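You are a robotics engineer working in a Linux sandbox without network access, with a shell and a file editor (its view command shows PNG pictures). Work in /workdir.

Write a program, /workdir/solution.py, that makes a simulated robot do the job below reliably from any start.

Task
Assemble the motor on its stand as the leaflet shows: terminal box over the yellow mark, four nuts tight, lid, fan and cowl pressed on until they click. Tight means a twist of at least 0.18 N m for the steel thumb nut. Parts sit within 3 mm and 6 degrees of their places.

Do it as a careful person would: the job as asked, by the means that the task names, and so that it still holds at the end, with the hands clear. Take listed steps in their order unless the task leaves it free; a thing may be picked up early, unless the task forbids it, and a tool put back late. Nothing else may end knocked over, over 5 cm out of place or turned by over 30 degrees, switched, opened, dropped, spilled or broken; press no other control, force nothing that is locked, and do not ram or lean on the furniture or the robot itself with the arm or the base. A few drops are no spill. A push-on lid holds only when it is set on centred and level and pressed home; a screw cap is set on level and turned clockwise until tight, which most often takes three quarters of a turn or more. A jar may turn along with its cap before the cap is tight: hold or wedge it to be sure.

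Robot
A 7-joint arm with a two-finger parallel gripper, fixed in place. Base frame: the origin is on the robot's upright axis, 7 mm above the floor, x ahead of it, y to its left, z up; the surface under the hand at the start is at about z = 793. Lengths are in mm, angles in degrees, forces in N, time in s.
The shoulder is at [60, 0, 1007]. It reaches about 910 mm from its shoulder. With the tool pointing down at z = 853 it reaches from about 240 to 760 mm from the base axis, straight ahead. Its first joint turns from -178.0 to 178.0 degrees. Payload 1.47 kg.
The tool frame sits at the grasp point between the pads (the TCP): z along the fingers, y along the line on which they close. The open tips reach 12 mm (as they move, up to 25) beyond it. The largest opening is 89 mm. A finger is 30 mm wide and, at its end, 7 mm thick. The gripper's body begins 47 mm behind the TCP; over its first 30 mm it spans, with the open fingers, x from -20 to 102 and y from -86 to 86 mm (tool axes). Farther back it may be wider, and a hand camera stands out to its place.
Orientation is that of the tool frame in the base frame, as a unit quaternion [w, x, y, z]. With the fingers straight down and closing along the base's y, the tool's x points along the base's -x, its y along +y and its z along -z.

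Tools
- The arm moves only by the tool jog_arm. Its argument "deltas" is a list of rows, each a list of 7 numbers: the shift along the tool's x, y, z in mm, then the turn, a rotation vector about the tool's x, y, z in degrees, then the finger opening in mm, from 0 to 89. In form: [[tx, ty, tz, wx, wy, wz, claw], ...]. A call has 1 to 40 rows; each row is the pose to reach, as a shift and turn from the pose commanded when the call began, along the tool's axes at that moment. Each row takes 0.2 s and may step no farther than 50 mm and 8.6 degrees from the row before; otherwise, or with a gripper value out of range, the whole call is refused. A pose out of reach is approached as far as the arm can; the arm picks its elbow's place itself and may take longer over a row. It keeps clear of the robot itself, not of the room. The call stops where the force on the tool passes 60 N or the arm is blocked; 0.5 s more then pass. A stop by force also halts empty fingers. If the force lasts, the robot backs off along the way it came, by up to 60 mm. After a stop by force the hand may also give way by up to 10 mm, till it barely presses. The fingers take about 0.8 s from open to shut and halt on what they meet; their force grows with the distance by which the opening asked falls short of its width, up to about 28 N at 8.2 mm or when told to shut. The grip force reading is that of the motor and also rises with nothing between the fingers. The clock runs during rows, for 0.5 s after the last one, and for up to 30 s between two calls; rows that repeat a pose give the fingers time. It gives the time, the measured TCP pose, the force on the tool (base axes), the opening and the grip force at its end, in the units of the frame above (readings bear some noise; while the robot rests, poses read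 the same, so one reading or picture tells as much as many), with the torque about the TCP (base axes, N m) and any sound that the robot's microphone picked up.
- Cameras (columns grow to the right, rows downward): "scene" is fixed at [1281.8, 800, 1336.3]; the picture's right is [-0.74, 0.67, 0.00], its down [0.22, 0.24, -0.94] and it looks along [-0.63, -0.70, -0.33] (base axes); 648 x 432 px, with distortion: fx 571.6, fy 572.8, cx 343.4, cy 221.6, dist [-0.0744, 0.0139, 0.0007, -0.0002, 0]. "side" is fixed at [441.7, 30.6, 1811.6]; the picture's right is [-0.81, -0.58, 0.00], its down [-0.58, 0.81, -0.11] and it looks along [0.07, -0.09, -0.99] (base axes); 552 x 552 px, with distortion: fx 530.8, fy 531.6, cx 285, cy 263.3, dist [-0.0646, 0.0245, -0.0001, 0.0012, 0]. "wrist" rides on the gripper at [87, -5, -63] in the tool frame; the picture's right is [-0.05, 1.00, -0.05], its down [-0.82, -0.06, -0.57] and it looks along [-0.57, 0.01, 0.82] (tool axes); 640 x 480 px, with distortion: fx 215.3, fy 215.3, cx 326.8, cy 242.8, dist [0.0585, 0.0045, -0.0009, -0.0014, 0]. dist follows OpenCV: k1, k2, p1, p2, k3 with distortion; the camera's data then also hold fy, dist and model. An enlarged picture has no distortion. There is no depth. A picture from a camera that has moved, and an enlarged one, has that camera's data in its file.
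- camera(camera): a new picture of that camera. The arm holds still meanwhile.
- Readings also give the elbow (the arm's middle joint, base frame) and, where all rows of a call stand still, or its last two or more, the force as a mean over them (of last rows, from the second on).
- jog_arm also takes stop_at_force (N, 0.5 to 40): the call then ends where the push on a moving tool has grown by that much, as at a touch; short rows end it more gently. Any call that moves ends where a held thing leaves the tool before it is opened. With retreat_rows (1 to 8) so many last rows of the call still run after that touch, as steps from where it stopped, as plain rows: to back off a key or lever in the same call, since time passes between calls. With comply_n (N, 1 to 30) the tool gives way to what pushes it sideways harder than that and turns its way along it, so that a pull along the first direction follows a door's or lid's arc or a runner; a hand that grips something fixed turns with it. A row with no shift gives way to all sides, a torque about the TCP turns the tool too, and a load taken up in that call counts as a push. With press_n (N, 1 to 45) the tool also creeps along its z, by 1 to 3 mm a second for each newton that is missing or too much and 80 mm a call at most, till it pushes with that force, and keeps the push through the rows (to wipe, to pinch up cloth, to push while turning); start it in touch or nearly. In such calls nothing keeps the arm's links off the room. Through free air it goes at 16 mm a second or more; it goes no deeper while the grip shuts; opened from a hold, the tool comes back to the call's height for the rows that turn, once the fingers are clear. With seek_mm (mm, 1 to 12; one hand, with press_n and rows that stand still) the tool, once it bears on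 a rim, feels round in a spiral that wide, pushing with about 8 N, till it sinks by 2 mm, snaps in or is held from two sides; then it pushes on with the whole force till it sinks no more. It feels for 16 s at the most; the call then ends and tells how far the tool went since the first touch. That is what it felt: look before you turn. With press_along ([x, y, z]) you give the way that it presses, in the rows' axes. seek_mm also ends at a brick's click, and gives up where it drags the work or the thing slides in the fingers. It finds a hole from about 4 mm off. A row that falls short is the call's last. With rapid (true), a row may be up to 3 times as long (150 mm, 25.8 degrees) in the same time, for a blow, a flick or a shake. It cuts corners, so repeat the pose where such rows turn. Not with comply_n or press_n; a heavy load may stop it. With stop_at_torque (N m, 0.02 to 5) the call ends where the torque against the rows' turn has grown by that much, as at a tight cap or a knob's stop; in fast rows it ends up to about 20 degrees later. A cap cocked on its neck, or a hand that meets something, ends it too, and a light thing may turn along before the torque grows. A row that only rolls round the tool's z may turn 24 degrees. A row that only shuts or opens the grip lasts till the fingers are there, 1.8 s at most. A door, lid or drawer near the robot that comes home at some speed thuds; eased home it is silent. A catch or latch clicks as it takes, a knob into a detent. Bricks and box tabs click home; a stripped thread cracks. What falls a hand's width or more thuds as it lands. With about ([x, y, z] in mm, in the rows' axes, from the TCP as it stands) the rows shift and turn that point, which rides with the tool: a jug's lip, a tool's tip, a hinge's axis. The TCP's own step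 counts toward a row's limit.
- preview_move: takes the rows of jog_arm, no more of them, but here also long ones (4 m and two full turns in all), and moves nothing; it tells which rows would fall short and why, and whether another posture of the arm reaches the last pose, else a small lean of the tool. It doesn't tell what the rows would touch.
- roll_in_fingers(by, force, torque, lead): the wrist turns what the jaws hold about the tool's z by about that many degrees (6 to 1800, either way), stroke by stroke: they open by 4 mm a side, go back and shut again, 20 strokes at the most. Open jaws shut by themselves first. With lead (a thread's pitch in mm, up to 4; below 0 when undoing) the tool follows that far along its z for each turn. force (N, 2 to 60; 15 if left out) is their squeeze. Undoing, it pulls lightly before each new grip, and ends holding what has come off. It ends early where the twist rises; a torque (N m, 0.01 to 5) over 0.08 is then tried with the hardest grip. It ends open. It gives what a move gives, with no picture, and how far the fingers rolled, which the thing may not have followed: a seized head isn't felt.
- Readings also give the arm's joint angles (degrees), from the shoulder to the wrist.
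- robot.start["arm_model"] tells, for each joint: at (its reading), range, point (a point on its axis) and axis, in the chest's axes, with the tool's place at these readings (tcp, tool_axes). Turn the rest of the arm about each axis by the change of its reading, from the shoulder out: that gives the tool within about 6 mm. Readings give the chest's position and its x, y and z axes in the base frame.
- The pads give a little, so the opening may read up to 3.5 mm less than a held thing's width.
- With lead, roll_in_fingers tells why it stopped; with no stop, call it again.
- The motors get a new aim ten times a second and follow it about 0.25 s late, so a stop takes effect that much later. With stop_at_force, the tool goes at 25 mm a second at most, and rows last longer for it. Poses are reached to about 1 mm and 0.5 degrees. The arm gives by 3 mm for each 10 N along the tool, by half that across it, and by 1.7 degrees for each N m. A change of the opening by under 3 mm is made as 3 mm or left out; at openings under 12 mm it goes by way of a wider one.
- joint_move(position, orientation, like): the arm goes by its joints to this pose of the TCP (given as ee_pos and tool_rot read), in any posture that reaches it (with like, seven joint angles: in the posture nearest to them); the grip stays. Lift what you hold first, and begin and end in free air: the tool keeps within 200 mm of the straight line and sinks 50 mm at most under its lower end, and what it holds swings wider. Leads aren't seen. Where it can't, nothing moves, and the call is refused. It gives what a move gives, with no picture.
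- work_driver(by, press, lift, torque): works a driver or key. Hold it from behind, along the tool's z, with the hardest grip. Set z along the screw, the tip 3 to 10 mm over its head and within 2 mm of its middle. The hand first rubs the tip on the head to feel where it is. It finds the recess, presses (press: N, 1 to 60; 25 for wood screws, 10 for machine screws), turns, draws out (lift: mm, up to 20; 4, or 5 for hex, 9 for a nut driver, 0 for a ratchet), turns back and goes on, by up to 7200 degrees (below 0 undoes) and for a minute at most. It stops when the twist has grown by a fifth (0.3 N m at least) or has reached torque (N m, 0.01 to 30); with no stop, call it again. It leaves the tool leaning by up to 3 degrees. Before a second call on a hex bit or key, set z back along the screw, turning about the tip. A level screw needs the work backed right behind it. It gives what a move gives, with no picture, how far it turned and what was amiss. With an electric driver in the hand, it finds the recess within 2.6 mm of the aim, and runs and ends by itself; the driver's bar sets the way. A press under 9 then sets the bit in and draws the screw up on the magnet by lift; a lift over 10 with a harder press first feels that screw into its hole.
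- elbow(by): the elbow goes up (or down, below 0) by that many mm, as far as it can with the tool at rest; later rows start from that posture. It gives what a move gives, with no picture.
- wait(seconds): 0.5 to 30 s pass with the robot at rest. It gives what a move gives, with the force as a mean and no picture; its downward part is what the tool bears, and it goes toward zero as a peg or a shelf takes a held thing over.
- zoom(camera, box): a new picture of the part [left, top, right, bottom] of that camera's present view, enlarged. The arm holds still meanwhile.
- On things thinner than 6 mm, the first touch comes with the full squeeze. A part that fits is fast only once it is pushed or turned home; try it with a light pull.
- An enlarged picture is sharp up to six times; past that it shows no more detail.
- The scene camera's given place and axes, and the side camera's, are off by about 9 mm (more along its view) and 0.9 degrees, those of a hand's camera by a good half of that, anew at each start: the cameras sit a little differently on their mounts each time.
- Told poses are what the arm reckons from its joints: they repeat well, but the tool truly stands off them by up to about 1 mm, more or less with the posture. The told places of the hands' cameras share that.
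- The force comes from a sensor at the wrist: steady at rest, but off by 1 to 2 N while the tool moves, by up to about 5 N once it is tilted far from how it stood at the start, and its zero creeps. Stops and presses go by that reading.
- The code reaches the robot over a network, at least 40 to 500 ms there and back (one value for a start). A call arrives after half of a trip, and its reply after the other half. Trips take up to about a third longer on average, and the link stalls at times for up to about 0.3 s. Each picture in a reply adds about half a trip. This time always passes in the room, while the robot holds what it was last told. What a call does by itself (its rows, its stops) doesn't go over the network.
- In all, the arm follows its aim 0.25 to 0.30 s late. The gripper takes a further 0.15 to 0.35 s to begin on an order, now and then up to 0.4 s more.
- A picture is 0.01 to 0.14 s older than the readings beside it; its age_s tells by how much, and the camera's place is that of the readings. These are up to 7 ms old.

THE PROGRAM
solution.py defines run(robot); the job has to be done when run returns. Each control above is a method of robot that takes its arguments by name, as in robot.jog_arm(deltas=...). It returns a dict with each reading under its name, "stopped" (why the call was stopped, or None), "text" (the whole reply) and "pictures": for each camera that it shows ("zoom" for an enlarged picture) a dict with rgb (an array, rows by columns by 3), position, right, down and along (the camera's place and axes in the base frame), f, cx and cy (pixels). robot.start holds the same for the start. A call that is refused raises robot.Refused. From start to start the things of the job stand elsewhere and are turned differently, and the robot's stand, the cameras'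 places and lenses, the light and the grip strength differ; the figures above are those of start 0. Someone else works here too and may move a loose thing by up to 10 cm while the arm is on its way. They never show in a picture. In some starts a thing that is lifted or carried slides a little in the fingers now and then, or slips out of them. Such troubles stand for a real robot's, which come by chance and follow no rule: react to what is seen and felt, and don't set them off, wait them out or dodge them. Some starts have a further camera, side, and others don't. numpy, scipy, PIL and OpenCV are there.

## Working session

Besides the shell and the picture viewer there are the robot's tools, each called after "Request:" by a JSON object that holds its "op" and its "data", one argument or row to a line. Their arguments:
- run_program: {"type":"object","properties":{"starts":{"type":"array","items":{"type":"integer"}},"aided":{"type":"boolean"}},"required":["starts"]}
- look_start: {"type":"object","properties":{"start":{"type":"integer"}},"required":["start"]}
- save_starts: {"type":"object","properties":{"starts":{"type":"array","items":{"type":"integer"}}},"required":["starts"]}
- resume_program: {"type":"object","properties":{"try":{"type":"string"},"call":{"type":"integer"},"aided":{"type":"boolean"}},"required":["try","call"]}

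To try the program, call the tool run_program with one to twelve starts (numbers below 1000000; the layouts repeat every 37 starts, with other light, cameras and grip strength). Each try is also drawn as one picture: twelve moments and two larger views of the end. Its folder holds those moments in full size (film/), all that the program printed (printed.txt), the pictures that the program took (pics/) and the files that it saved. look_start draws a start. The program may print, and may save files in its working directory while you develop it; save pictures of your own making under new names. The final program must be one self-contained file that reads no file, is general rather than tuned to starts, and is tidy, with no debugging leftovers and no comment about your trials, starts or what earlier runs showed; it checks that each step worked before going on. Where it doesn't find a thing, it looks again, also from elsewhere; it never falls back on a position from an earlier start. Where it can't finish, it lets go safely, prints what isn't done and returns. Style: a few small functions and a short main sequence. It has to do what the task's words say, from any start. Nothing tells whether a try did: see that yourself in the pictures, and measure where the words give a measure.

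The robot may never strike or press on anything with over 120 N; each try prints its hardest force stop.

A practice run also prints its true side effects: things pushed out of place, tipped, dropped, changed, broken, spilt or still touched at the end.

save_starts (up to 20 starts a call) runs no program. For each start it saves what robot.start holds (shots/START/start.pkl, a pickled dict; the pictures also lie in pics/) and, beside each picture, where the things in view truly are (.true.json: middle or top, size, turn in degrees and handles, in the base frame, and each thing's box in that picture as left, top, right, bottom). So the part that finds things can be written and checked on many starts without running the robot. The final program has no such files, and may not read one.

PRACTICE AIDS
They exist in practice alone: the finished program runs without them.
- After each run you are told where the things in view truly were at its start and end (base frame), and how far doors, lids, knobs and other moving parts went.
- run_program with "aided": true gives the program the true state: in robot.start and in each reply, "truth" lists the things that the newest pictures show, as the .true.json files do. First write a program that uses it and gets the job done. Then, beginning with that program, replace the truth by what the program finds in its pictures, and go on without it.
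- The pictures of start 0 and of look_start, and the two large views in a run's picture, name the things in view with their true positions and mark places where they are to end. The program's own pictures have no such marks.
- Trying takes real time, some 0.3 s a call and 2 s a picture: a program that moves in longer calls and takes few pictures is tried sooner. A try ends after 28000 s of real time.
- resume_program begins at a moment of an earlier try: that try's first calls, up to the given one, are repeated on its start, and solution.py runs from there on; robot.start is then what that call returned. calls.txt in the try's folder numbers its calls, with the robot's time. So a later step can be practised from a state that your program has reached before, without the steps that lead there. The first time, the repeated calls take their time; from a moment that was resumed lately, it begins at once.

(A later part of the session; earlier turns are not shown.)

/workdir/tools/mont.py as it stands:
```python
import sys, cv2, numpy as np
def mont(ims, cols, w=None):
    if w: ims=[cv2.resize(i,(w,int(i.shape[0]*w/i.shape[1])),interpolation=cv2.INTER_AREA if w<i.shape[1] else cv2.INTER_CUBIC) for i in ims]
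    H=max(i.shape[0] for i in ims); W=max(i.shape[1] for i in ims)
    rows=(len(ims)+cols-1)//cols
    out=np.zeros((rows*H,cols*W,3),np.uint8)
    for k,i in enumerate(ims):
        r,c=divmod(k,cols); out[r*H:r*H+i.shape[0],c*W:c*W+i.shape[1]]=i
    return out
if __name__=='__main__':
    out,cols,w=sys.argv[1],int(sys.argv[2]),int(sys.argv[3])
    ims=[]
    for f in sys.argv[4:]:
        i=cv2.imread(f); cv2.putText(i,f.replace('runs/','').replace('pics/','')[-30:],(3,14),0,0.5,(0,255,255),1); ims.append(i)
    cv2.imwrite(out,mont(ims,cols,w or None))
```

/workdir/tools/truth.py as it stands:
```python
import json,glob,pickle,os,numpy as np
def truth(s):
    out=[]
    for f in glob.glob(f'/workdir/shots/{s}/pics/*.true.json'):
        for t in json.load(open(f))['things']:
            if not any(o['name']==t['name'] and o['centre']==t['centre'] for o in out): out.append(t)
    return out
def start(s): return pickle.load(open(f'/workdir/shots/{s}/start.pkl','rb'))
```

```bash
cd /workdir && cat src/20_shapes.py | sed -n 1,269p
```

```text
# ---------------------------------------------------------------- shapes

# An edge is a row: point, tangent, the side it is seen from, rod radius, colour channel, polarity.
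# Its tone tells what the inner (left) side has more of; polarity 0 takes either way, channel 3 any colour.
ANY, LIGHT, DARK, GLOSSY = (0, 0), (0, 1), (0, -1), (3, 0)
RED, NOT_RED, BLUE, NOT_BLUE, YELLOW = (1, 1), (1, -1), (2, 1), (2, -1), (2, -1)
CHANNELS = np.array([[1 / 3, 1 / 3, 1 / 3], [0.5, -0.5, 0], [-0.25, -0.25, 0.5]], np.float32)
STUDS = [(36.8 * a, 36.8 * b) for a, b in ((1, 1), (-1, -1), (-1, 1), (1, -1))]


def ring(radius, z, tone, at=(0, 0), side=0, count=32):
    """A level circle; side 1 is seen on its near half only, side -1 on its far half."""
    angles = (np.arange(count) + 0.3) * 2 * np.pi / count
    return [[at[0] + radius * c, at[1] + radius * s, z, -s, c, 0, side * c, side * s, 0, 0, *tone]
            for c, s in zip(np.cos(angles), np.sin(angles))]


def stroke(start, end, tone, side=0, count=6, rod=0.0):
    start, end = np.array(start, float), np.array(end, float)
    along = unit(end - start)
    return [[*(start + (end - start) * (k + 0.5) / count), *along, *(side * np.cross(along, UP)), rod, *tone]
            for k in range(count)]


def outline(corners, z, tone, side=0, count=6):
    """A level polygon, anticlockwise."""
    return [edge for a, b in zip(corners, [*corners[1:], corners[0]])
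            for edge in stroke([*a, z], [*b, z], tone, side, count)]


def oblong(half_x, half_y, z, tone, at=(0, 0), side=0, count=6):
    corners = [(at[0] + a * half_x, at[1] + b * half_y) for a, b in ((-1, -1), (1, -1), (1, 1), (-1, 1))]
    return outline(corners, z, tone, side, count)


def flanks(radius, low, high, tone, at=(0, 0), count=6):
    """The two outlines of an upright cylinder."""
    ends = [*at, low], [*at, high]
    return stroke(*ends, tone, 0, count, radius) + stroke(*ends[::-1], tone, 0, count, radius)


def knurl(radius, z):
    return [[*edge[:3], *UP, *edge[6:]] for edge in ring(radius, z, ANY, side=1, count=27)]


def block_from_below(half_x, half_y, high):
    return oblong(half_x, half_y, 0, ANY, side=-1) + oblong(half_x, half_y, high, ANY, side=1) + [
        edge for x, y in product((-half_x, half_x), (-half_y, half_y)) for edge in stroke([x, y, 0], [x, y, high], ANY)]


def seen_from(*groups):
    """Shuffled edges, the level ones marked as seen from above (1), from below (-1) or both."""
    edges = [[*edge, way * (edge[5] == 0)] for way, group in groups for edge in group]
    return np.random.default_rng(0).permutation(np.float32(edges).reshape(-1, 13))


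def turned(edges, rotation):
    edges = np.array(edges, float)
    edges[:, :9] = carry(rotation, edges[:, :9].reshape(-1, 3)).reshape(-1, 9)
    return edges.tolist()


# A solid is an upright prism: middle x and y, half sizes, corner radius, lower and upper z.
def block(half_x, half_y, low, high, at=(0, 0)):
    return [*at, half_x, half_y, 0, low, high]


def drum(radius, low, high, at=(0, 0)):
    return [*at, 0, 0, radius, low, high]


def distance_to(solids, points):
    """The signed distance of each point from the nearest of the solids."""
    nearest = np.full(points.shape[:-1], np.inf)
    for x, y, half_x, half_y, radius, low, high in solids:
        dx, dy = np.abs(points[..., 0] - x) - half_x, np.abs(points[..., 1] - y) - half_y
        across = np.hypot(np.maximum(dx, 0), np.maximum(dy, 0)) + np.minimum(np.maximum(dx, dy), 0) - radius
        along = np.maximum(low - points[..., 2], points[..., 2] - high)
        outside = np.hypot(np.maximum(across, 0), np.maximum(along, 0))
        nearest = np.minimum(nearest, outside + np.minimum(np.maximum(across, along), 0))
    return nearest


def skin_of(solids, step=4.0):
    """Points on the tops and sides of the solids."""
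    def ticks(low, high):
        return np.linspace(low, high, int(np.ceil((high - low) / step)) + 1)

    points = []
    for x, y, half_x, half_y, radius, low, high in solids:
        if radius:
            rim = [(radius * np.cos(a), radius * np.sin(a)) for a in ticks(0, 3 * np.pi * radius) / radius / 1.5]
            top = grid(np.zeros(3), radius, step)[:, :2]
        else:
            top = list(product(ticks(-half_x, half_x), ticks(-half_y, half_y)))
            rim = [(a, b) for a, b in top if abs(a) == half_x or abs(b) == half_y]
        points += [(x + a, y + b, high) for a, b in top]
        points += [(x + a, y + b, z) for a, b in rim for z in ticks(low, high)]
    return np.array(points, float)


class Shape:
    """A kind of thing, upright on its origin. It looks the same after a turn by period (0: any turn).

    It is found by its bold edges, which pictures commonly show with that clarity, and once it has tumbled also by
    those under it. The fine ones only serve to place it more exactly.
    """

    def __init__(self, name, period, clarity, solids, bold=(), fine=(), under=(), hollows=(), grain=4.0):
        self.name, self.period, self.clarity, self.solids, self.hollows = name, period, clarity, solids, hollows
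        self.bold, self.fine = seen_from((0, bold)), seen_from((0, fine))
        self.tumbled = seen_from((1, bold), (-1, under)) if under else self.bold
        skin = skin_of(solids, grain)
        self.skin = skin[distance_to(hollows, skin) > 0]
        self.middle = UP * self.skin[:, 2].max() / 2
        self.radius = norm(self.skin - self.middle).max()

    def resting(self, tilt):
        """The pose in which it touches level ground with that tilt, its middle over the origin."""
        pose = tilt @ shift(*-self.middle)
        return shift(z=-carry(pose, self.skin)[:, 2].min()) @ pose


MARK = oblong(35.1, 8.1, 14, YELLOW, (0, -58.95), count=10)
STAND = Shape(
    "stand", 360, 0.6,
    [block(66, 70, 0, 14), block(46, 46, 14, 47), drum(29.5, 47, 51)] + [drum(3, 47, 144, at) for at in STUDS],
    MARK + oblong(46.1, 46.1, 46.55, BLUE, side=-1, count=12)
    + ring(29.5, 50.8, NOT_BLUE) + ring(25.8, 53, BLUE) + ring(19.1, 56, NOT_BLUE) + ring(6.8, 51.1, DARK, count=16)
    + sum((flanks(2.97, 60, 124, ANY, at, 5) + ring(2.03, 144.1, ANY, at, count=8) for at in STUDS), []))
HOLDER = Shape(
    "rotor holder", 90, 0.62, [block(25, 25, 0, 5), drum(13, 5, 43.3)],
    ring(13, 43.3, ANY) + ring(5.5, 43.1, DARK, count=24) + flanks(13, 8, 40, ANY)
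    + oblong(25, 25, 4.5, ANY, side=-1) + oblong(25, 25, 0.5, ANY, side=1),
    hollows=[drum(5.5, 5, 99)])
LEAFLET = Shape(
    "leaflet", 360, 0.75, [block(210, 155, -9, 0, (0, 155))],
    oblong(32, 34, 0, DARK, (121, 51), count=8) + ring(8, 0, DARK, (-131.5, 90), count=10)
    + ring(8.5, 0, DARK, (-161.5, 68), count=8) + stroke([-73, 31, 0], [-33, 17, 0], DARK)
    + stroke([-33, 17, 0], [-8.5, 41, 0], DARK) + stroke([-32, 92, 0], [-48, 92, 0], DARK, count=3)
    + stroke([-189, 202, 0], [-153, 191.5, 0], DARK) + stroke([-153, 191.5, 0], [-133.5, 213, 0], DARK),
    grain=9.0)
BEARING = Shape(
    "ball bearing", 0, 0.75, [drum(15, 0, 9)],
    ring(12.22, 9, RED, count=40) + ring(8.02, 9, NOT_RED) + ring(6.06, 9, ANY, count=12),
    under=ring(12.22, 0, NOT_RED) + ring(8.02, 0, RED) + ring(15, 0, ANY, side=1) + ring(15, 9, ANY, side=1)
    + flanks(15, 1, 8, ANY, count=4))
STATOR = Shape(
    "stator", 360, 0.7,
    [drum(35.4, 0, 76.4), drum(33, 76, 80), block(20, 16, 40, 46, (0, -53)), block(17, 13, 46, 53.5, (0, -53))],
    ring(29.9, 79.8, ANY, count=40) + ring(33, 79.8, ANY, side=-1) + flanks(35.3, 5, 75, ANY)
    + oblong(19.7, 15.7, 45.7, DARK, (0, -53), -1, 10) + oblong(20, 16, 40.8, DARK, (0, -53), 1, 10),
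    under=ring(33, 79.8, ANY, side=1) + ring(33, 0, ANY) + ring(29.9, 0, ANY)
    + oblong(20, 16, 45.7, LIGHT, (0, -53), 1),
    hollows=[drum(29.9, 62, 99), drum(20, -9, 99)])
BOARD = Shape(
    "terminal board", 180, 0.65, [block(14, 10, 0, 17)] + [drum(1.5, 17, 21.6, (x, 0)) for x in (-8.5, 0, 8.5)],
    oblong(14.05, 10.05, 17, ANY, count=8) + oblong(14, 10, 0, ANY, side=1, count=4)
    + sum((ring(3.05, 18.6, YELLOW, (x, 0), count=14) for x in (-8.5, 0, 8.5)), []),
    under=block_from_below(14, 10, 17)
    + sum((flanks(3, 17.4, 19, YELLOW, (x, 0), 2) + flanks(1.5, 19.5, 21.5, YELLOW, (x, 0), 2)
           + ring(1.5, 21.8, BLUE, (x, 0), 1, 6) for x in (-8.5, 0, 8.5)), []))
LID = Shape(
    "terminal box lid", 360, 0.7, [block(20.2, 16.2, 0, 24.5)],
    outline([(-8.05, -7.05), (8.05, -7.05), (0, 7.1)], 26.2, YELLOW, count=10)
    + oblong(20, 16, 25.4, ANY, side=-1, count=10) + oblong(20.25, 16.25, 0, ANY, side=1, count=8),
    under=block_from_below(20.2, 16.2, 25.4) + oblong(17.5, 13.5, 0, LIGHT, count=10))
ROTOR = Shape(
    "rotor", 0, 0.52, [drum(4.8, 0, 138.5), drum(7, 38, 95), drum(16.5, 44, 88), drum(18.5, 49, 83)],
    flanks(18.55, 49, 83, DARK, count=10) + flanks(4.8, 3, 37, ANY, count=8) + flanks(4.8, 97, 135, ANY, count=8)
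    + ring(18.5, 49, DARK, side=1) + ring(18.5, 83, LIGHT, side=1) + ring(16.3, 88, ANY, count=24)
    + ring(4, 138.4, ANY, count=10),
    fine=ring(4, 0.1, ANY, count=20) + ring(4, 138.4, ANY, count=20))
ROTOR_END_ON = Shape(
    ROTOR.name, 0, ROTOR.clarity, ROTOR.solids,
    ROTOR.bold[:, :12].tolist() + ring(4, 138.4, ANY, count=14) + ring(4.8, 137.4, ANY, side=-1, count=20)
    + ring(7, 95, ANY, count=14) + ring(16.3, 88, ANY, count=17) + ring(18.5, 83, ANY, side=-1),
    fine=ring(4, 138.4, ANY, count=20))
SHIELD = Shape(
    "end shield", 90, 0.52,
    [drum(33, 0, 17.2), drum(31, 17, 18.8)] + [drum(9, 6.5, 12.7, (k * x, k * y)) for x, y in STUDS for k in (0.75, 1)],
    ring(5.95, 18.75, NOT_BLUE, side=1, count=16) + ring(33, 17.15, BLUE, side=-1, count=40)
    + sum((ring(3.73, 12.7, ANY, at, count=10) + ring(8.95, 12.7, BLUE, at, -1, 14)
           + ring(8.95, 6.55, BLUE, at, 1, 14) for at in STUDS), []),
    under=ring(15.3, 2.5, LIGHT) + ring(19.2, 0, DARK) + ring(25.8, 2.3, LIGHT) + ring(29.7, 4.6, DARK)
    + sum((ring(3.73, 6.5, ANY, at, count=10) + ring(8.95, 6.55, NOT_BLUE, at, -1, 14)
           + ring(8.95, 12.7, NOT_BLUE, at, 1, 14) for at in STUDS), []),
    hollows=[drum(31, -9, 5)])
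NUT = Shape(
    "thumb nut", 0, 0.65, [drum(7, 0, 5), drum(11.7, 5, 15.3)],
    ring(3.3, 16, DARK) + ring(11.2, 15.8, ANY) + ring(11.7, 5.3, ANY, side=1, count=20),
    under=ring(3.3, 1.1, LIGHT, count=20) + ring(4.4, 0, ANY, count=20) + ring(6.9, 0, ANY) + ring(11.2, 5.1, ANY)
    + ring(11.7, 15.5, ANY, side=1, count=20) + ring(7, 0, ANY, side=1, count=14) + flanks(7, 0.5, 4.5, ANY, count=3)
    + flanks(11.8, 6, 15, ANY, count=4) + knurl(11.7, 8.5) + knurl(11.7, 12.5),
    hollows=[drum(4.4, -9, 1.5)])
# In the shade of the hand, a nut's bore may be lighter than its top.
NUT_IN_SHADE = Shape(
    NUT.name, 0, NUT.clarity, NUT.solids,
    ring(3.3, 16, ANY) + ring(11.2, 15.8, ANY) + ring(11.7, 5.3, ANY, side=1, count=20))
FAN = Shape(
    "cooling fan", 45, 0.55,
    [drum(29, 0, 2), drum(9, 2, 23.4), block(28.5, 0.8, 2, 10.3), block(0.8, 28.5, 2, 10.3)],
    ring(9.03, 23, ANY, side=-1) + ring(8.3, 24, ANY, side=1) + ring(29.05, 1.9, ANY)
    + flanks(9.05, 12, 22, ANY, count=3)
    + sum((turned(stroke([11, y, 10.35], [28, y, 10.35], ANY, count=3), turn(z=angle))
           for angle in range(0, 360, 45) for y in (-0.82, 0.82)), []),
    under=ring(29.05, 0, ANY) + ring(5, 0, ANY, count=16))
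COWL = Shape(
    "fan cowl", 0, 0.62, [drum(35.4, 0, 38)],
    ring(35.47, 37.9, GLOSSY, side=-1, count=48) + ring(35.4, 0, BLUE, side=1) + flanks(35.45, 3, 36, BLUE)
    + ring(28.97, 39.4, GLOSSY, side=1) + ring(23.6, 39.4, GLOSSY, side=-1) + ring(20.45, 39.4, GLOSSY, side=1)
    + ring(15.07, 39.4, GLOSSY, side=-1, count=20),
    under=ring(35.4, 0, NOT_BLUE, side=-1) + ring(35.4, 37.5, NOT_BLUE, side=1) + ring(34, 0, LIGHT, side=1)
    + sum((ring(radius, 37.4, GLOSSY, count=24) for radius in (29.1, 23.5, 20.5, 15)), []),
    hollows=[drum(32.5, -9, 37.3)])


# How far a thing may be from where it is thought to be: along and about x, y and z.
ON_TABLE, ANYHOW, FIRM = (4, 4, 0.2, 0, 0, 6), (5, 5, 5, 6, 6, 6), (1, 1, 0, 0, 0, 0.3)


@dataclass(eq=False)
class Thing:
    shape: Shape
    pose: np.ndarray
    play: tuple = ON_TABLE
    score: float = 0.0

    @property
    def middle(self):
        return carry(self.pose, self.shape.middle)

    @property
    def edges(self):
        return self.shape.bold if self.pose[2, 2] > 0.8 else self.shape.tumbled

    @property
    def clarity(self):
        return self.shape.clarity * (1 if self.edges is self.shape.bold else 0.84)

    @property
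    def skin(self):
        return carry(self.pose, self.shape.skin)

    def distance_to(self, points):
        local = carry(inverse(self.pose), points)
        return np.maximum(distance_to(self.shape.solids, local), -distance_to(self.shape.hollows, local))


def best_first(things):
    return sorted(things, key=lambda thing: -thing.score)


def tip_reach(opening):
    """How far the finger tips stand beyond the TCP: they swing on 55 mm links."""
    return np.sqrt(55 ** 2 - (opening / 2 - 9) ** 2) - 30


@lru_cache
def hand(opening):
    """The fingers, their links, the body, the camera and the wrist, in the tool frame."""
    tip, inner = tip_reach(opening), opening / 2
    finger = [(15.5, 7, 14, 0), (15.5, 14, 41, 14), (15.5, 18, 52, 40), (13, 25, 58, 50), (13, 32, 72, 57),
              (7, 53 - 0.11 * opening, 110, 66)]
    fingers = [block(half_x, thick / 2, tip - back, tip - front, (0, side * (inner + thick / 2)))
               for half_x, thick, back, front in finger for side in (-1, 1)]
    body = [block(23, 51, -80, -47), block(38, 51, -150, -80), block(27, 16, -128, -68, (-28, 0)),
            block(42, 20, -130, -50, (70, 0)), drum(48, -295, -150)]
    return Shape("hand", 360, 1, fingers + body, grain=25.0)
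```

```bash
cd /workdir && cat src/30_vision.py src/10_geometry.py
```

```text
# ---------------------------------------------------------------- pictures

def camera_pose(picture):
    axes = np.column_stack([picture["right"], picture["down"], picture["along"]])
    return motion([*picture["position"], *Rotation.from_matrix(axes).as_rotvec(degrees=True)])


class View:
    """An undistorted picture, with its camera and the hand that carries it."""

    def __init__(self, picture, correction, carrier):
        self.told = camera_pose(picture)
        self.pose = self.told @ correction
        self.focal, self.centre = picture["f"], complex(picture["cx"], picture["cy"])
        self.tones = np.log(picture["rgb"].astype(np.float32) + 20) @ CHANNELS.T
        self.carrier = carrier
        self.picture = picture  #DBG

    def project(self, points):
        """Pixels as complex numbers: column + i row."""
        seen = carry(inverse(self.pose), points)
        return (seen[..., 0] + 1j * seen[..., 1]) / np.maximum(seen[..., 2], 1) * self.focal + self.centre

    def shows(self, pixels, margin=2):
        rows, columns = self.tones.shape[:2]
        return ((pixels.real >= margin) & (pixels.real < columns - 1 - margin)
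                & (pixels.imag >= margin) & (pixels.imag < rows - 1 - margin))

    def scale_at(self, point):
        """Pixels to the mm."""
        return self.focal / max(carry(inverse(self.pose), point)[2], 30)

    def slopes(self, blur):
        """The gradient of each channel as a complex number, levelling off at 1 on a clear edge."""
        smooth = cv2.GaussianBlur(self.tones, (0, 0), blur)
        slope = with_strongest(cv2.Sobel(smooth, -1, 1, 0) + 1j * cv2.Sobel(smooth, -1, 0, 1)) * np.float32(blur / 8)
        return slope / (np.abs(slope) + np.float32(0.02))

    def shows_steel_at(self, points):
        """Whether the picture is neither dark nor red there."""
        usual = np.percentile(self.tones[::8, ::8], 75, axis=(0, 1))
        light, red, _ = sample(self.tones, self.project([points]))[0].mean(axis=0) - usual
        return light > -0.85 and red < 0.06

    def hides(self, points, screens):
        lens = self.pose[:3, 3]
        return hidden_from(lens, points, screens) | hidden_from(lens, points, [self.carrier], housing=50)


def with_strongest(channels):
    strongest = np.take_along_axis(channels, np.abs(channels).argmax(axis=-1)[..., None], axis=-1)
    return np.concatenate([channels, strongest], axis=-1)


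def hidden_from(lens, points, screens, housing=0):
    """Which points lie behind one of the screening things."""
    steps = np.r_[0.8, 1.6, np.arange(2.5, 40, 1.5), np.arange(40, 500, 3.0)]
    lengths = np.maximum(norm(lens - points) - housing, 1)
    steps = np.minimum(steps[steps < lengths.max()], lengths[:, None])
    rays = points[:, None] + unit(lens - points)[:, None] * steps[..., None]
    hidden = np.zeros(rays.shape[:2], bool)
    for thing in screens:
        near = norm(rays - thing.middle) < thing.shape.radius
        if near.any():
            hidden[near] |= thing.distance_to(rays[near]) < -0.35
    return hidden.any(axis=1)


def sample(image, pixels):
    return cv2.remap(image, pixels.real.astype(np.float32), pixels.imag.astype(np.float32), cv2.INTER_LINEAR,
                     borderMode=cv2.BORDER_REPLICATE)


def trace(view, poses, edges):
    """Pixels, inward normals and visibility of the edges, for poses in the camera's frame."""
    axes = np.swapaxes(poses[..., :3, :3], -1, -2)
    points = edges[:, 0:3] @ axes + poses[..., None, :3, 3]
    tangents, sides, rods = edges[:, 3:6] @ axes, edges[:, 6:9] @ axes, edges[:, 9:10]
    if rods.any():
        toward = np.sum(points * tangents, -1, keepdims=True) * tangents - points
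        lean = np.minimum(rods / (norm(toward)[..., None] + 1e-6), 1)
        toward = unit(toward)
        points = points + rods * (lean * toward + np.sqrt(1 - lean ** 2) * np.cross(tangents, toward))
    flat = (points[..., 0] + 1j * points[..., 1]) / np.maximum(points[..., 2], 1)
    along = tangents[..., 0] + 1j * tangents[..., 1] - flat * tangents[..., 2]
    pixels = flat * view.focal + view.centre
    facing = np.sum(sides * points, -1) <= 0
    if edges[:, 12].any():
        grazing = np.abs(edges[:, 12]) * (0.3 - 0.6 * norm(edges[:, 6:9])) * points[..., 2]
        facing &= edges[:, 12] * np.sum(axes[..., 2:, :] * points, -1) <= -grazing
    return pixels, -1j * along / (np.abs(along) + 1e-9), facing, points


def sights_of(thing, edges, views, screens):
    """Pairs of a view and those of the thing's edges that it shows."""
    sights = []
    for view in views:
        pixels, _, facing, points = trace(view, inverse(view.pose) @ thing.pose, edges)
        shown = facing & view.shows(pixels)
        if shown.any():
            shown[shown] = ~view.hides(carry(view.pose, points[shown]), [thing, *screens])
        sights += [(view, edges[shown])] * int(shown.sum() >= 8)
    return sights


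def nearest_edges(view, pixels, normals, edges, span):
    """The best edge of the picture within span pixels along each normal, and how clear it is (0 to 1)."""
    offsets = np.linspace(-1, 1, 25)
    gap = max(0.8, span / 10)
    smooth = cv2.GaussianBlur(view.tones, (0, 0), gap)
    line = pixels[:, None] + normals[:, None] * offsets * span
    rows = np.arange(len(edges))
    rise = sum(way * sample(smooth, line + normals[:, None] * (way * gap + aside))
               for way, aside in product((1, -1), (-2j, 0, 2j)))
    rise = with_strongest(rise)[rows, :, edges[:, 10].astype(int)] / 3
    rise = np.where(edges[:, 11:12] == 0, np.abs(rise), np.maximum(rise * edges[:, 11:12], 0))
    before, here, after = rise[:, :-2], rise[:, 1:-1], rise[:, 2:]
    clear = np.where((here >= before) & (here > after), here ** 2 / (here ** 2 + 0.02 ** 2), 0)
    best = (clear * here ** 0.3 * (1 - 0.6 * offsets[1:-1] ** 2)).argmax(axis=1)
    before, here, after = before[rows, best], here[rows, best], after[rows, best]
    between = np.clip((after - before) / (2 * (2 * here - before - after) + 1e-9), -0.5, 0.5)
    return line[rows, best + 1] + normals * between * span / 12, clear[rows, best]


def adjust(sights, relative, values, spread, spans):
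    """Changes the values until relative(values, view), a pose in the camera, puts the edges on those of the views.

    spread tells how far each value is likely to be from 0, and spans how far to look for edges in each round.
    """
    values, spread, free = np.array(values, float), np.array(spread, float), np.flatnonzero(spread)
    for span in spans if sights else ():
        misses, slopes, weights = [], [], []
        for view, edges in sights:
            pixels, normals, _, points = trace(view, relative(values, view), edges)
            scale = view.focal / max(np.median(points[:, 2]), 30)
            found, clear = nearest_edges(view, pixels, normals, edges, max(span * scale, 2))
            nudged = [trace(view, relative(values + 0.01 * np.eye(len(values))[k], view), edges)[0] for k in free]
            slopes.append(((np.array(nudged) - pixels) / normals).real.T / 0.01 / scale)
            misses.append(((found - pixels) / normals).real / scale)
            weights.append(clear)
        miss, slope, clear = np.concatenate(misses), np.concatenate(slopes), np.concatenate(weights)
        step, slack = np.zeros(len(free)), max(span / 4, 0.4 / scale)
        for widen in (3, 2, 1, 1, 1):
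            weight = clear / (1 + ((miss - slope @ step) / (slack * widen)) ** 2) ** 2 / (2 * slack) ** 2
            step = np.linalg.solve(slope.T @ (slope * weight[:, None]) + np.diag(spread[free] ** -2),
                                   slope.T @ (weight * miss) - values[free] / spread[free] ** 2)
        values[free] += step
    return values


def likeness(view, slopes, poses, edges):
    """For each pose in the camera's frame, how well the edges agree with the picture's slopes (up to 1)."""
    scores = []
    for batch in np.array_split(poses.astype(np.float32), len(poses) * len(edges) // 20000 + 1):
        pixels, normals, facing, _ = trace(view, batch, edges)
        shown = view.shows(pixels) & facing
        pixels = (pixels + np.complex64(0.5 + 0.5j)) * shown
        slope = slopes[pixels.imag.astype(int), pixels.real.astype(int), edges[:, 10].astype(int)] * normals.conj()
        across = np.where(edges[:, 11] == 0, np.abs(slope.real), slope.real * edges[:, 11])
        scores.append(np.sum((across - 0.7 * np.abs(slope.imag)) * shown, axis=1) / np.maximum(facing.sum(axis=1), 1))
    return np.concatenate(scores)


def agreement(sights, poses, middle, blur):
    """For each pose, the sum of the likeness of all edges in sight, in pictures blurred by so many mm."""
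    total = np.zeros(len(poses))
    for view, edges in sights:
        slopes = view.slopes(max(1.2, blur * view.scale_at(middle)))
        total += len(edges) * likeness(view, slopes, inverse(view.pose) @ poses, edges)
    return total


def evidence(thing, edges, views, screens):
    """How clearly the views show these edges of the thing; a mere glimpse of them counts for less."""
    sights, glimpse = sights_of(thing, edges, views, screens), 0.3 * min(len(edges), len(thing.shape.bold))
    counts = {view: glimpse for view in views
              if view.shows(view.project(thing.middle)) and not view.hides(thing.middle[None], screens)[0]}
    counts |= {view: max(len(shown), counts.get(view, 0)) for view, shown in sights}
    total = agreement(sights, thing.pose[None], thing.middle, 0.4)[0]
    return float(total / max(sum(counts.values()), glimpse) / thing.clarity)


def fit(thing, views, screens=(), axes=np.eye(3)):
    """The thing where the views show it, within its play along and about the axes."""
    pivot = shift(*thing.middle)
    pivot[:3, :3] = axes
    rest, play, dice = inverse(pivot) @ thing.pose, np.array(thing.play, float), np.random.default_rng(0)
    sights, best = sights_of(thing, thing.edges, views, screens), np.zeros((1, 6))
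    for share in (1.0, 0.35, 0.15, 0.07):
        tries = best[dice.integers(len(best), size=700)] + share * dice.normal(size=(700, 6)) * (play > 0.5)
        blur = 0.4 + 0.25 * share * play[:3].max()
        scores = agreement(sights, pivot @ motion(tries * play) @ rest, thing.middle, blur)
        best = tries[np.argsort(0.5 * norm(tries) ** 2 - scores)[:12]]
    found = replace(thing, pose=pivot @ motion(best[0] * play) @ rest)
    sights = sights_of(found, np.r_[thing.edges, thing.shape.fine], views, screens)
    six = adjust(sights, lambda values, view: inverse(view.pose) @ pivot @ motion(values) @ rest,
                 best[0] * play, play, (2, 1.5, 1.5, 1, 0.7, 0.7))
    found = replace(thing, pose=pivot @ motion(six) @ rest)
    found.score = evidence(found, thing.edges, views, screens)
    DBG.fit(found, views, screens)  #DBG
    return found


def by_its_mark(stand, views):
    """The stand in that quarter turn which has the yellow mark where the views show it, scored by the mark alone."""
    ways = [replace(stand, pose=stand.pose @ turn(z=yaw)) for yaw in range(0, 360, 90)]
    return best_first(replace(way, score=evidence(way, seen_from((0, MARK)), views, [])) for way in ways)[0]


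def calibrate(stand, views):
    """The stand, scored by the view that agrees least, and the correction to the camera's told pose."""
    def relative(values, view):
        return inverse(view.pose @ motion(values[6:])) @ stand.pose @ motion(values[:6])

    def misses(values):
        return np.r_[values / spread, np.ravel([
            carry(relative(values, view), corners) - carry(inverse(view.pose) @ alone.pose, corners)
            for view, alone in zip(views, singly)]) / 3]

    spread, corners = np.array([20, 20, 20, 0.001, 0.001, 10, 5, 5, 5, 0.7, 0.7, 0.7]), [(*at, 50) for at in STUDS]
    singly = [fit(replace(stand, play=(14, 14, 5, 0, 0, 2)), [view]) for view in views]
    guess, correction = least_squares(misses, np.zeros(12), loss="soft_l1", x_scale=spread).x, np.eye(4)
    for spans in ((), (5, 4, 3, 2), (2, 1.5, 1), (2, 1.5, 1, 0.7, 0.7)):
        found = adjust(sights_of(stand, STAND.bold, views, []), relative, guess, spread, spans)
        guess, correction = np.zeros(12), correction @ motion(found[6:])
        for view in views:
            view.pose = view.told @ correction
        stand = by_its_mark(Thing(STAND, stand.pose @ motion(found[:6]), FIRM), views)
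    DBG.log('mark', stand.score, 'singly', [round(s.score, 2) for s in singly], six_of(correction))  #DBG
    stand.score = min(stand.score, *(evidence(stand, STAND.bold, [view], []) for view in views))
    DBG.fit(stand, views, [])  #DBG
    return stand, correction
"""Assembles the motor on its stand, in the order of the leaflet.

Things are found by matching their edges in the wrist camera's pictures. Poses are 4 x 4 matrices in
the base frame; lengths are in mm, angles in degrees, forces in N.
"""
from contextlib import suppress
from dataclasses import dataclass, replace
from functools import lru_cache, partial
from itertools import product

import cv2
import numpy as np
from scipy.optimize import least_squares
from scipy.spatial.transform import Rotation


class Trouble(Exception):
    """A step did not go as it should."""


# ---------------------------------------------------------------- poses

UP = np.array([0.0, 0.0, 1.0])


def motion(six):
    """The pose for a shift followed by a rotation vector, or a stack of them."""
    six = np.array(six, float)
    pose = np.zeros(six.shape[:-1] + (4, 4))
    pose[..., :3, :3] = Rotation.from_rotvec(six[..., 3:], degrees=True).as_matrix()
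    pose[..., :3, 3], pose[..., 3, 3] = six[..., :3], 1
    return pose


def six_of(pose):
    return np.r_[pose[:3, 3], Rotation.from_matrix(pose[:3, :3]).as_rotvec(degrees=True)]


def shift(x=0.0, y=0.0, z=0.0):
    return motion([x, y, z, 0, 0, 0])


def turn(x=0.0, y=0.0, z=0.0):
    return motion([0, 0, 0, x, y, z])


def inverse(pose):
    return np.linalg.inv(pose)


def carry(pose, points):
    return np.asarray(points, float) @ pose[:3, :3].T + pose[:3, 3]


def about(point, change):
    """The change, made about a point instead of the origin."""
    return shift(*point) @ change @ shift(*-np.asarray(point, float))


def norm(vectors):
    return np.sqrt(np.sum(np.square(vectors), axis=-1))


def unit(vectors):
    return vectors / (norm(vectors)[..., None] + 1e-9)


def wrap(angle, period=360.0):
    return (angle + period / 2) % period - period / 2


def heading(vector):
    return np.degrees(np.arctan2(vector[1], vector[0]))


def angle_between(a, b):
    return np.degrees(np.arctan2(norm(np.cross(a, b)), np.dot(a, b)))


def grid(centre, radius, step):
    """Points of a level disc."""
    ticks = np.arange(-(radius // step), radius // step + 1) * step
    points = np.stack(np.meshgrid(ticks, ticks, [0.0]), -1).reshape(-1, 3)
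    return centre + points[norm(points) <= radius]
```

```bash
cd /workdir && sed -n 680,740p runs/057_start157/calls.txt | cut -c1-170; ls runs/057_start157 runs/057_start157/film; cat tools/pz.py tools/lib.py tools/build.sh
```

```text
680 1549.2 s jog_arm
681 1549.2 s zoom
682 1550.5 s jog_arm
683 1556.2 s jog_arm
684 1558.4 s jog_arm
685 1558.5 s zoom
686 1561.9 s jog_arm
687 1566.2 s jog_arm
688 1568.0 s jog_arm
689 1569.7 s jog_arm
690 1573.0 s jog_arm
691 1573.1 s zoom
692 1576.5 s jog_arm
693 1576.6 s zoom
694 1580.2 s jog_arm
695 1580.3 s zoom
696 1584.8 s jog_arm
697 1584.9 s zoom
698 1592.3 s jog_arm
699 1592.5 s zoom
700 1594.6 s jog_arm
701 1596.4 s joint_move
702 1599.2 s jog_arm
703 1599.3 s zoom
704 1601.7 s jog_arm
705 1601.8 s zoom
706 1609.8 s jog_arm
707 1609.9 s zoom
708 1612.7 s jog_arm
709 1612.8 s zoom
710 1615.5 s jog_arm
711 1615.6 s zoom
712 1622.3 s jog_arm
713 1623.6 s jog_arm
714 1625.8 s joint_move
715 1628.2 s jog_arm
716 1628.3 s zoom
717 1630.9 s jog_arm
718 1631.0 s zoom
719 1633.7 s jog_arm
720 1633.8 s zoom
721 1636.6 s jog_arm
722 1636.7 s zoom
723 1639.4 s jog_arm
724 1639.5 s zoom
725 1642.3 s jog_arm
726 1642.4 s zoom
727 1645.3 s jog_arm
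728 1645.4 s zoom
729 1648.0 s jog_arm
730 1648.0 s zoom
731 1650.6 s jog_arm
732 1650.7 s zoom
733 1682.9 s jog_arm
734 1683.0 s zoom
735 1685.9 s jog_arm
736 1686.1 s zoom
737 1688.6 s jog_arm
738 1688.7 s zoom
739 1699.4 s jog_arm
740 1699.5 s zoom
runs/057_start157:
calls.txt
film
film.png
pics
printed.txt
solution.py

runs/057_start157/film:
00_0s.png
01_53s.png
02_156s.png
03_316s.png
04_517s.png
05_795s.png
06_1099s.png
07_1356s.png
08_1683s.png
09_2342s.png
10_2897s.png
11_3444s.png
import sys,glob,os
r=sys.argv[1]; want=[int(x) for x in sys.argv[2:]]
C=[int(l.split()[0]) for l in open('/workdir/runs/%s/calls.txt'%r) if ' zoom' in l]
P=sorted(glob.glob('/workdir/runs/%s/pics/*_zoom.png'%r),key=lambda p:int(os.path.basename(p).split('_')[0]))
print(' '.join(p for c,p in zip(C,P) if any(a<=c<=b for a,b in zip(want[::2],want[1::2]))))
import glob,json,sys,os
_src=''
for f in sorted(glob.glob('/workdir/src/*.py'))+['/workdir/dev/dbg.py']:
    exec(compile(open(f).read(),f,'exec'),globals())
sys.path.insert(0,'/workdir/tools')
from truth import truth,start
from mont import mont
def loadpic(p):
    d=json.load(open(p[:-4]+'.json')); d=dict(d); d['rgb']=cv2.imread(p)[...,::-1].copy(); return d
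DBG.out='/workdir/tmp'
#!/bin/bash
# usage: build.sh [LAST] [RESUME] [MAXT]
cd /workdir; { for f in src/*.py dev/dbg.py; do cat $f; echo; echo; done; echo "LAST=${1:-99}; RESUME='$2'; MAXT=${3:-8}"; } > solution.py; python3 -m py_compile solution.py
```

```bash
cd /workdir && python3 tools/pz.py 057_start157 690 700 733 760 | tr ' ' '\n' | wc -l; python3 tools/mont.py tmp/m.png 5 380 $(python3 tools/pz.py 057_start157 690 700 733 765); cat tools/insp.py; ls tools dev
```

```text
17
exec(open('/workdir/tools/lib.py').read())
SH={s.name:s for s in [*KIT,STAND]}
DBG.quiet=1
def loadi(p):
    d=pickle.load(open('/workdir/runs/'+p+'.pkl','rb')); T=lambda L:[Thing(SH[n],*r) for n,*r in L]
    b=Bench(T(d['motor'])[0]); b.motor,b.loose,b.used=T(d['motor']),T(d['loose']),d['used']
    return T(d['thing'])[0],b,[View(p,c,Thing(hand(89),h)) for p,c,h in d['views']]
def rings(t,views,rs,zs,n=8):
    out=[]; SL=[v.slopes(max(1.2,0.4*v.scale_at(t.middle))) for v in views]
    for side in (1,-1):
      res=[]
      for tone,nm in ((LIGHT,'LIGHT'),(DARK,'DARK'),(ANY,'ANY'),(BLUE,'BLUE'),(NOT_BLUE,'NOT_BLUE')):
        for r in rs:
            e=np.float32(ring(r,0,tone,side=side,count=48)); P=np.array([t.pose@shift(z=z) for z in zs])
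            sc=np.mean([likeness(v,s,inverse(v.pose)@P,e) for v,s in zip(views,SL)],axis=0)
            res+=[(s-0.06*(nm=='ANY'),r,z,nm) for s,z in zip(sc,zs)]
      res.sort(reverse=True); keep=[]
      for s,r,z,nm in res:
        if all(abs(r-k[1])>0.8+0.3*abs(z-k[2]) for k in keep): keep.append((s,r,z,nm))
        if len(keep)>=n: break
      print('side',side,' '.join('(%.1f,%.1f,%s %.2f)'%(r,z,nm,s) for s,r,z,nm in keep))
def draw(t,views,name,screens=()):
    F=[]
    for k,v in enumerate(views):
        im=v.picture['rgb'][...,::-1].copy()
        for _,e in sights_of(t,t.edges,[v],screens):
            for u in trace(v,inverse(v.pose)@t.pose,e)[0]: cv2.circle(im,(int(u.real*16),int(u.imag*16)),12,(0,255,0),-1,cv2.LINE_AA,4)
        c=v.project(t.middle); r=int(t.shape.radius*v.scale_at(t.middle)*1.1)
        im=cv2.getRectSubPix(im,(2*r,2*r),(c.real,c.imag)); F.append('/workdir/tmp/%s%d.png'%(name,k)); cv2.imwrite(F[-1],cv2.resize(im,(400,400),interpolation=cv2.INTER_CUBIC))
    return F
def runviews(run,a,b,V0):
    import re
    c=inverse(V0.told)@V0.pose; m=inverse(V0.told)@V0.carrier.pose; out=[]
    C=[int(l.split()[0]) for l in open('/workdir/runs/%s/trace.txt'%run) if ' zoom ' in l]
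    for n,p in zip(C,sorted(glob.glob('/workdir/runs/%s/pics/*_zoom.png'%run),key=lambda p:int(os.path.basename(p).split('_')[0]))):
        if a<=n<=b:
            d=loadpic(p); out.append(View(d,c,Thing(hand(89),camera_pose(d)@m)))
    return out
dev:
base0.py
dbg.py
exp1.py
exp2.py
survey_sol.py

tools:
aside.py
build.sh
cal.py
cal2.py
det1.py
det2.py
ed.py
final.py
gaps.py
held.py
held2.py
ins.py
insp.py
insp1.py
lg.sh
lib.py
m_hand.py
m_hold.py
m_p2.py
m_parts.py
m_stand.py
m_stand0.py
m_stand2.py
margin.py
mark.py
meas.py
mont.py
ortho.py
plan1.py
pz.py
q.pkl
q2.pkl
scores.py
st.py
sv.py
tr.py
truth.py
tw.py
xyb.py
zb.py
```

View /workdir/tmp/m.png

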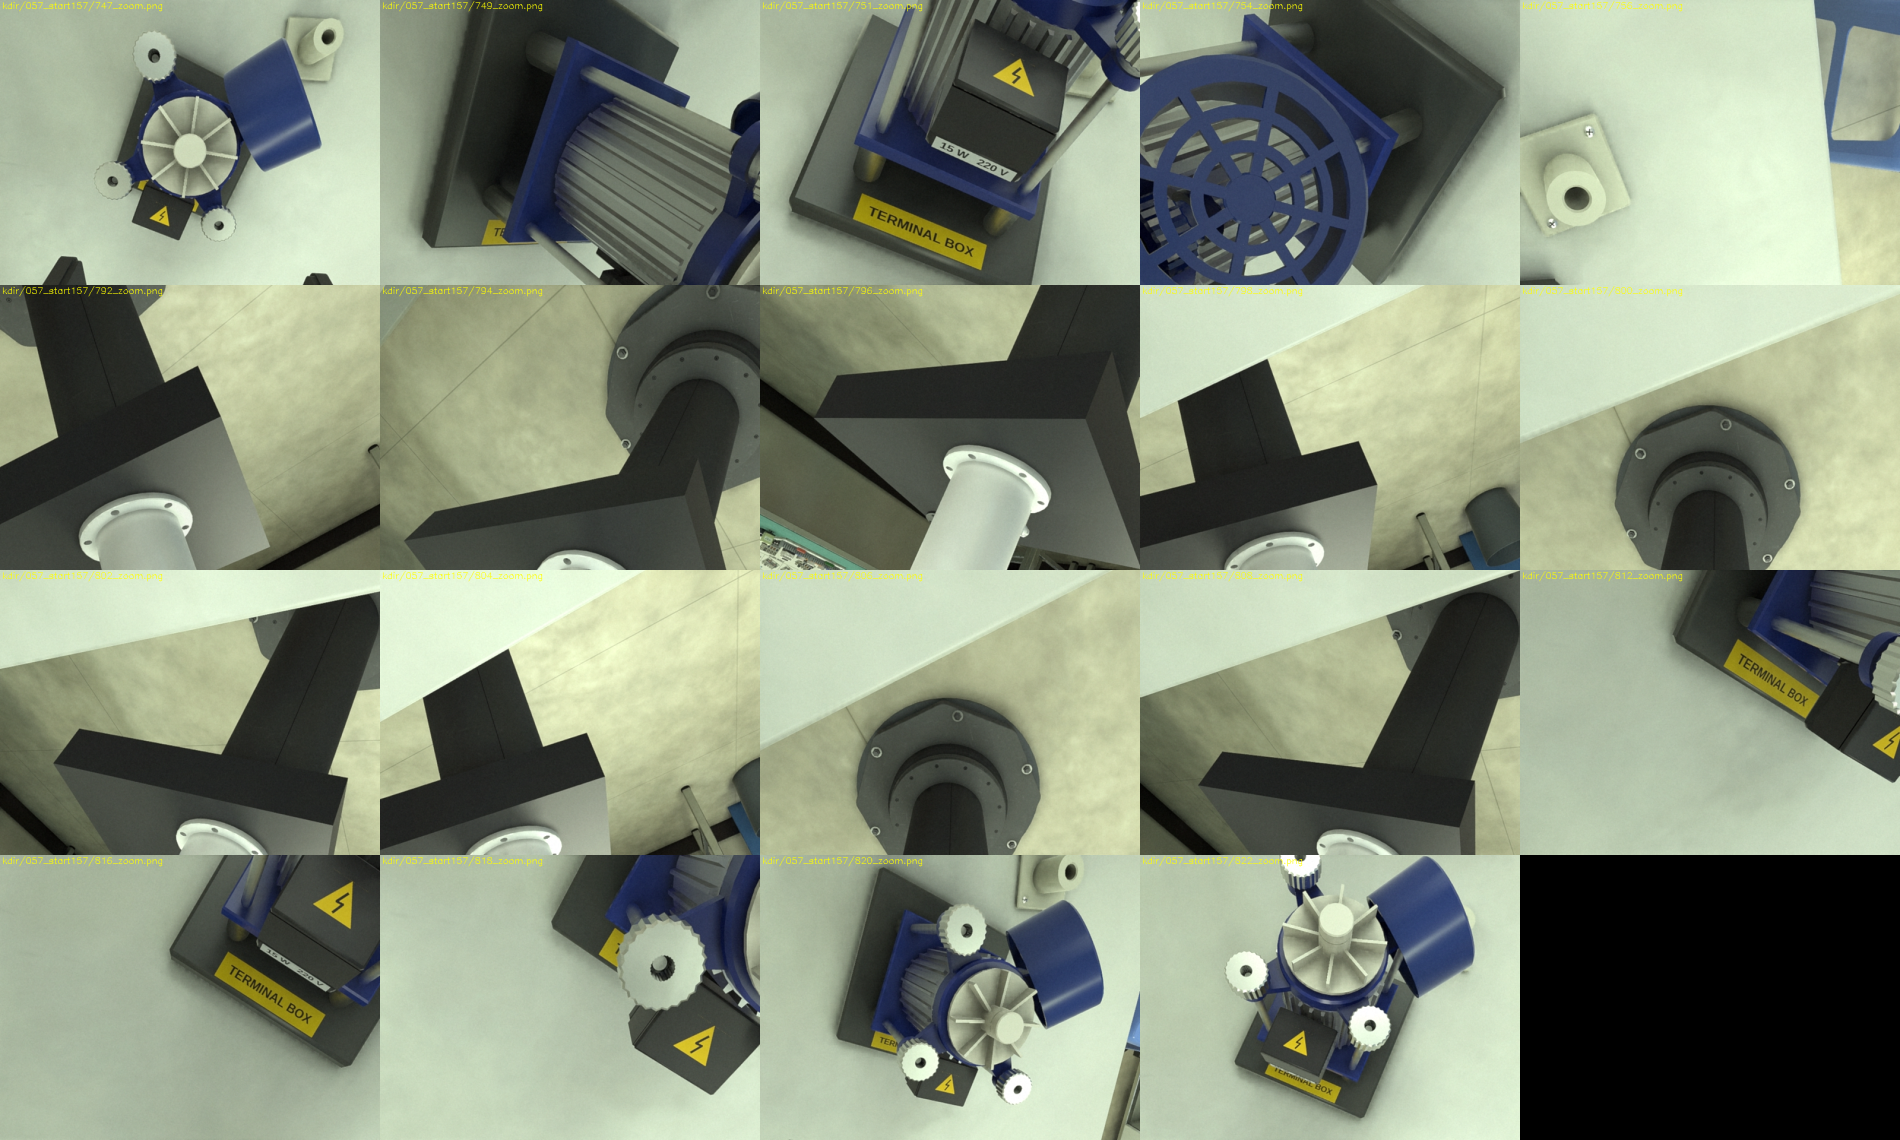

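```bash
cd /workdir && cat dev/dbg.py; cat tools/cal.py; cat runs/057_start157/printed.txt | cut -c1-200 | head -30; ls runs/057_start157/pics | head -30
```

```text
import os, pickle, time, sys
np.set_printoptions(precision=2, suppress=True, linewidth=200)
class _Dbg:
    n=0; k=0; clock=0; troubles=0; calls=0; on=True; t0=time.time(); truth=None; quiet=0; out='.'
    def log(s,*a):
        with open(s.out+'/log.txt','a') as f: print('[%d]'%s.calls,*a,file=f)
    def fit(s,t,views,screens):
        if not s.on or s.quiet or sys._getframe(2).f_code.co_name in('<genexpr>','<listcomp>','best_of','update'): return
        s.n+=1; os.makedirs(s.out+'/fit',exist_ok=True); pose=t.pose
        s.log('fit%03d'%s.n,t.shape.name,pose[:3,3],'yaw %.1f tilt %.1f score %.2f'%(heading(pose[:3,0]),angle_between(pose[:3,2],UP),t.score),sys._getframe(2).f_code.co_name)
        for k,v in enumerate(views[-2:]):
            im=v.picture['rgb'][...,::-1].copy(); 
            for _,e in sights_of(t,np.r_[t.edges,t.shape.fine],[v],screens):
              for u in trace(v,inverse(v.pose)@pose,e)[0]: cv2.circle(im,(int(u.real*16),int(u.imag*16)),22,(0,255,0),-1,cv2.LINE_AA,4)
            cv2.imwrite(s.out+'/fit/%03d_%d_c%d.jpg'%(s.n,k,s.calls),im)
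    def plan(s,what,part,choice):
        if not choice: return s.log('PLAN',what,part.shape.name,'none')
        g,p=choice; f=lambda T:'r%d att %s bend %d'%(norm((T[:3,3]-SHOULDER)[:2]),attitude_of(T).round(),posture_of(T)[2])
        s.log('PLAN',what,part.shape.name,'w',g.width,'tilt',g.tilt,'cost %.1f'%s.cost,f(part.pose@g.pose),'->',f(p@g.pose),'tip %d'%angle_between(p[:3,2],UP))
    def keep(s,thing,views,bench):
        if s.on and s.out=='.':
            T=lambda L:[(t.shape.name,t.pose,t.play,t.score) for t in L]
            pickle.dump(dict(thing=T([thing]),motor=T(bench.motor),loose=T(bench.loose),used=bench.used,views=[(v.picture,inverse(v.told)@v.pose,v.carrier.pose) for v in views]),open('insp_c%d.pkl'%s.calls,'wb'))
    def step(s,n,a): s.log('STEP',s.k,n,[x.shape.name for x in a],'sim %d real %d'%(s.clock,time.time()-s.t0))
    def trouble(s,t,f):
        import traceback
        m='TROUBLE step %d call %d: %s <%s>'%(s.k,s.calls,str(t)[:200],' '.join(x.name for x in traceback.extract_tb(t.__traceback__)[1:])); s.log(m,f.arm.text[-200:] if f.arm.stopped else ''); print(m[:150]); s.troubles+=1
        if s.troubles>=MAXT: s.end(f); raise SystemExit
    def select(s,f,steps):
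        if RESUME:
            d=pickle.load(open(RESUME,'rb')); SH={x.name:x for x in [*KIT,STAND]}; T=lambda L:[Thing(SH[n],*r) for n,*r in L]
            f.bench=Bench(T(d['motor'])[0]); f.bench.motor,f.bench.loose,f.bench.used,f.eye.correction,f.arm.claw,s.k=T(d['motor']),T(d['loose']),d['used'],d['c'],d['claw'],d['k']; f.surveys=1; f.home=f.eye.post(f.bench.motor[0].pose[:3,3],470,20)
        return steps[s.k:LAST]
    def save(s,f):
        s.k+=1; T=lambda L:[(t.shape.name,t.pose,t.play,t.score) for t in L]
        pickle.dump(dict(motor=T(f.bench.motor),loose=T(f.bench.loose),used=f.bench.used,c=f.eye.correction,claw=f.arm.claw,k=s.k),open('st%02d_c%d.pkl'%(s.k,s.calls),'wb'))
    def end(s,f): print('steps',s.k,'sim %d real %d'%(s.clock,time.time()-s.t0)); s.log('END')
DBG=_Dbg()
_STD=('stopped','text','clock','ee_pos','tool_rot','contact_force','ft_torque','opening','grasp_force','joint angles','elbow',"joints allow a turn about the tool's z of",'chest position','chest axes','truth','pictures','arm_model','mean force')
class Spy:
    def __init__(s,r): s._r=r; s.start=r.start; s.Refused=r.Refused; s._f=open('trace.txt','w'); DBG.truth=r.start.get('truth')
    def __getattr__(s,n):
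        f=getattr(s._r,n)
        def g(**kw):
            r=f(**kw); DBG.calls+=1
            if r.get('truth'): DBG.truth=r['truth']
            k={a:b for a,b in kw.items() if a!='deltas'}
            if 'deltas' in kw: k['n']=len(kw['deltas']); k['d']=np.round(kw['deltas'][-1],1).tolist()
            ex={a:str(b)[:150] for a,b in r.items() if a not in _STD}
            if 'ee_pos' in r:
                DBG.clock=r['clock']
                print(DBG.calls,n,k,'->',r['clock'],r['ee_pos'],'F',r.get('mean force',r['contact_force']),r['ft_torque'],'o',r['opening'],r['grasp_force'],[round(j) for j in r['joint angles']],ex,file=s._f,flush=True)
                ex={a:b for a,b in ex.items() if 'changed by as much' not in b and a!='stops so far'}
                if ex: DBG.log('   !',n,ex)
            else: print(DBG.calls,n,k,r['text'][:150] if n!='zoom' else '',file=s._f,flush=True)
            return r
        return g
exec(open('/workdir/tools/lib.py').read())
import multiprocessing as mp, time
new=calibrate
s=open('/workdir/src_v3/30_vision.py').read(); exec(s[s.index('def calibrate'):]); old=calibrate
cv2.setNumThreads(1); DBG.quiet=1; LOG=[]; DBG.log=lambda *a:LOG.append(a)
MOUNT=camera_pose(dict(position=[87,-5,-63],right=[-0.05,1,-0.05],down=[-0.82,-0.06,-0.57],along=[-0.57,0.01,0.82]))
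def V(p,err=np.eye(4)):
    d=loadpic(p); v=View(d,np.eye(4),Thing(hand(89),camera_pose(d)@inverse(MOUNT))); v.told=v.told@err; v.pose=v.told.copy(); return v
def spot(v):
    for h in candidates(STAND,np.eye(4),v,TABLE,1): return fit(replace(h,play=(5,5,12,0,0,4)),[v])
def job(r):
    ps=sorted(glob.glob(r+'/pics/*_zoom.png'),key=lambda p:int(os.path.basename(p).split('_')[0]))
    if len(ps)<8 or int(os.path.basename(ps[0])[:3])>8: return r+' skip'
    for k in range(3):
        st=spot(V(ps[k]))
        if st and st.score>SURE: break
    vs=[V(p) for p in ps[k:k+6]]; a,ca=old(st,vs); ea=min(evidence(a,STAND.bold,[v],[]) for v in vs)
    vs=[V(p) for p in ps[k:k+6]]; t=time.time(); b,cb=new(st,vs); t=time.time()-t
    out='%s old %.2f new %.2f d%.1f c%.0f,%.1f sg%.2f|'%(r[5:].replace('start',''),ea,b.score,norm((a.pose-b.pose)[:3,3]),norm(six_of(cb)[:3]),norm(six_of(cb)[3:]),min(LOG[-1][3]))
    rng=np.random.default_rng(int(r.split('start')[1]))
    for _ in range(int(os.environ.get('N',2))):
        err=cb@motion(rng.normal(size=6)*[7,7,9,.8,.8,.8])
        vs=[V(p,err) for p in ps[k:k+6]]; st=spot(vs[0]); c,cc=new(st,vs)
        out+=' %.2f %.2f d%.1f'%(st.score,c.score,norm((c.pose-b.pose)[:3,3]))
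    return out
if __name__=='__main__':
    for o in mp.Pool(2).imap(job,sys.argv[1:]): print(o,flush=True)
Setback: a part slipped out of the fingers.
Setback: no fan cowl is to be seen.
Setback: no fan cowl is to be seen.
Setback: no fan cowl is to be seen.
Setback: no fan cowl is to be seen.
Setback: no fan cowl is to be seen.
Setback: no fan cowl is to be seen.
Setback: no fan cowl is to be seen.
Setback: no fan cowl is to be seen.
Setback: no fan cowl is to be seen.
Stopped because no fan cowl is to be seen. Not done: fan cowl
000_scene.json
000_scene.png
000_side.json
000_side.png
000_wrist.json
000_wrist.png
001_wrist.json
001_wrist.png
004_zoom.json
004_zoom.png
007_zoom.json
007_zoom.png
009_zoom.json
009_zoom.png
012_zoom.json
012_zoom.png
014_zoom.json
014_zoom.png
017_zoom.json
017_zoom.png
021_zoom.json
021_zoom.png
024_zoom.json
024_zoom.png
026_zoom.json
026_zoom.png
029_zoom.json
029_zoom.png
031_zoom.json
031_zoom.png
```

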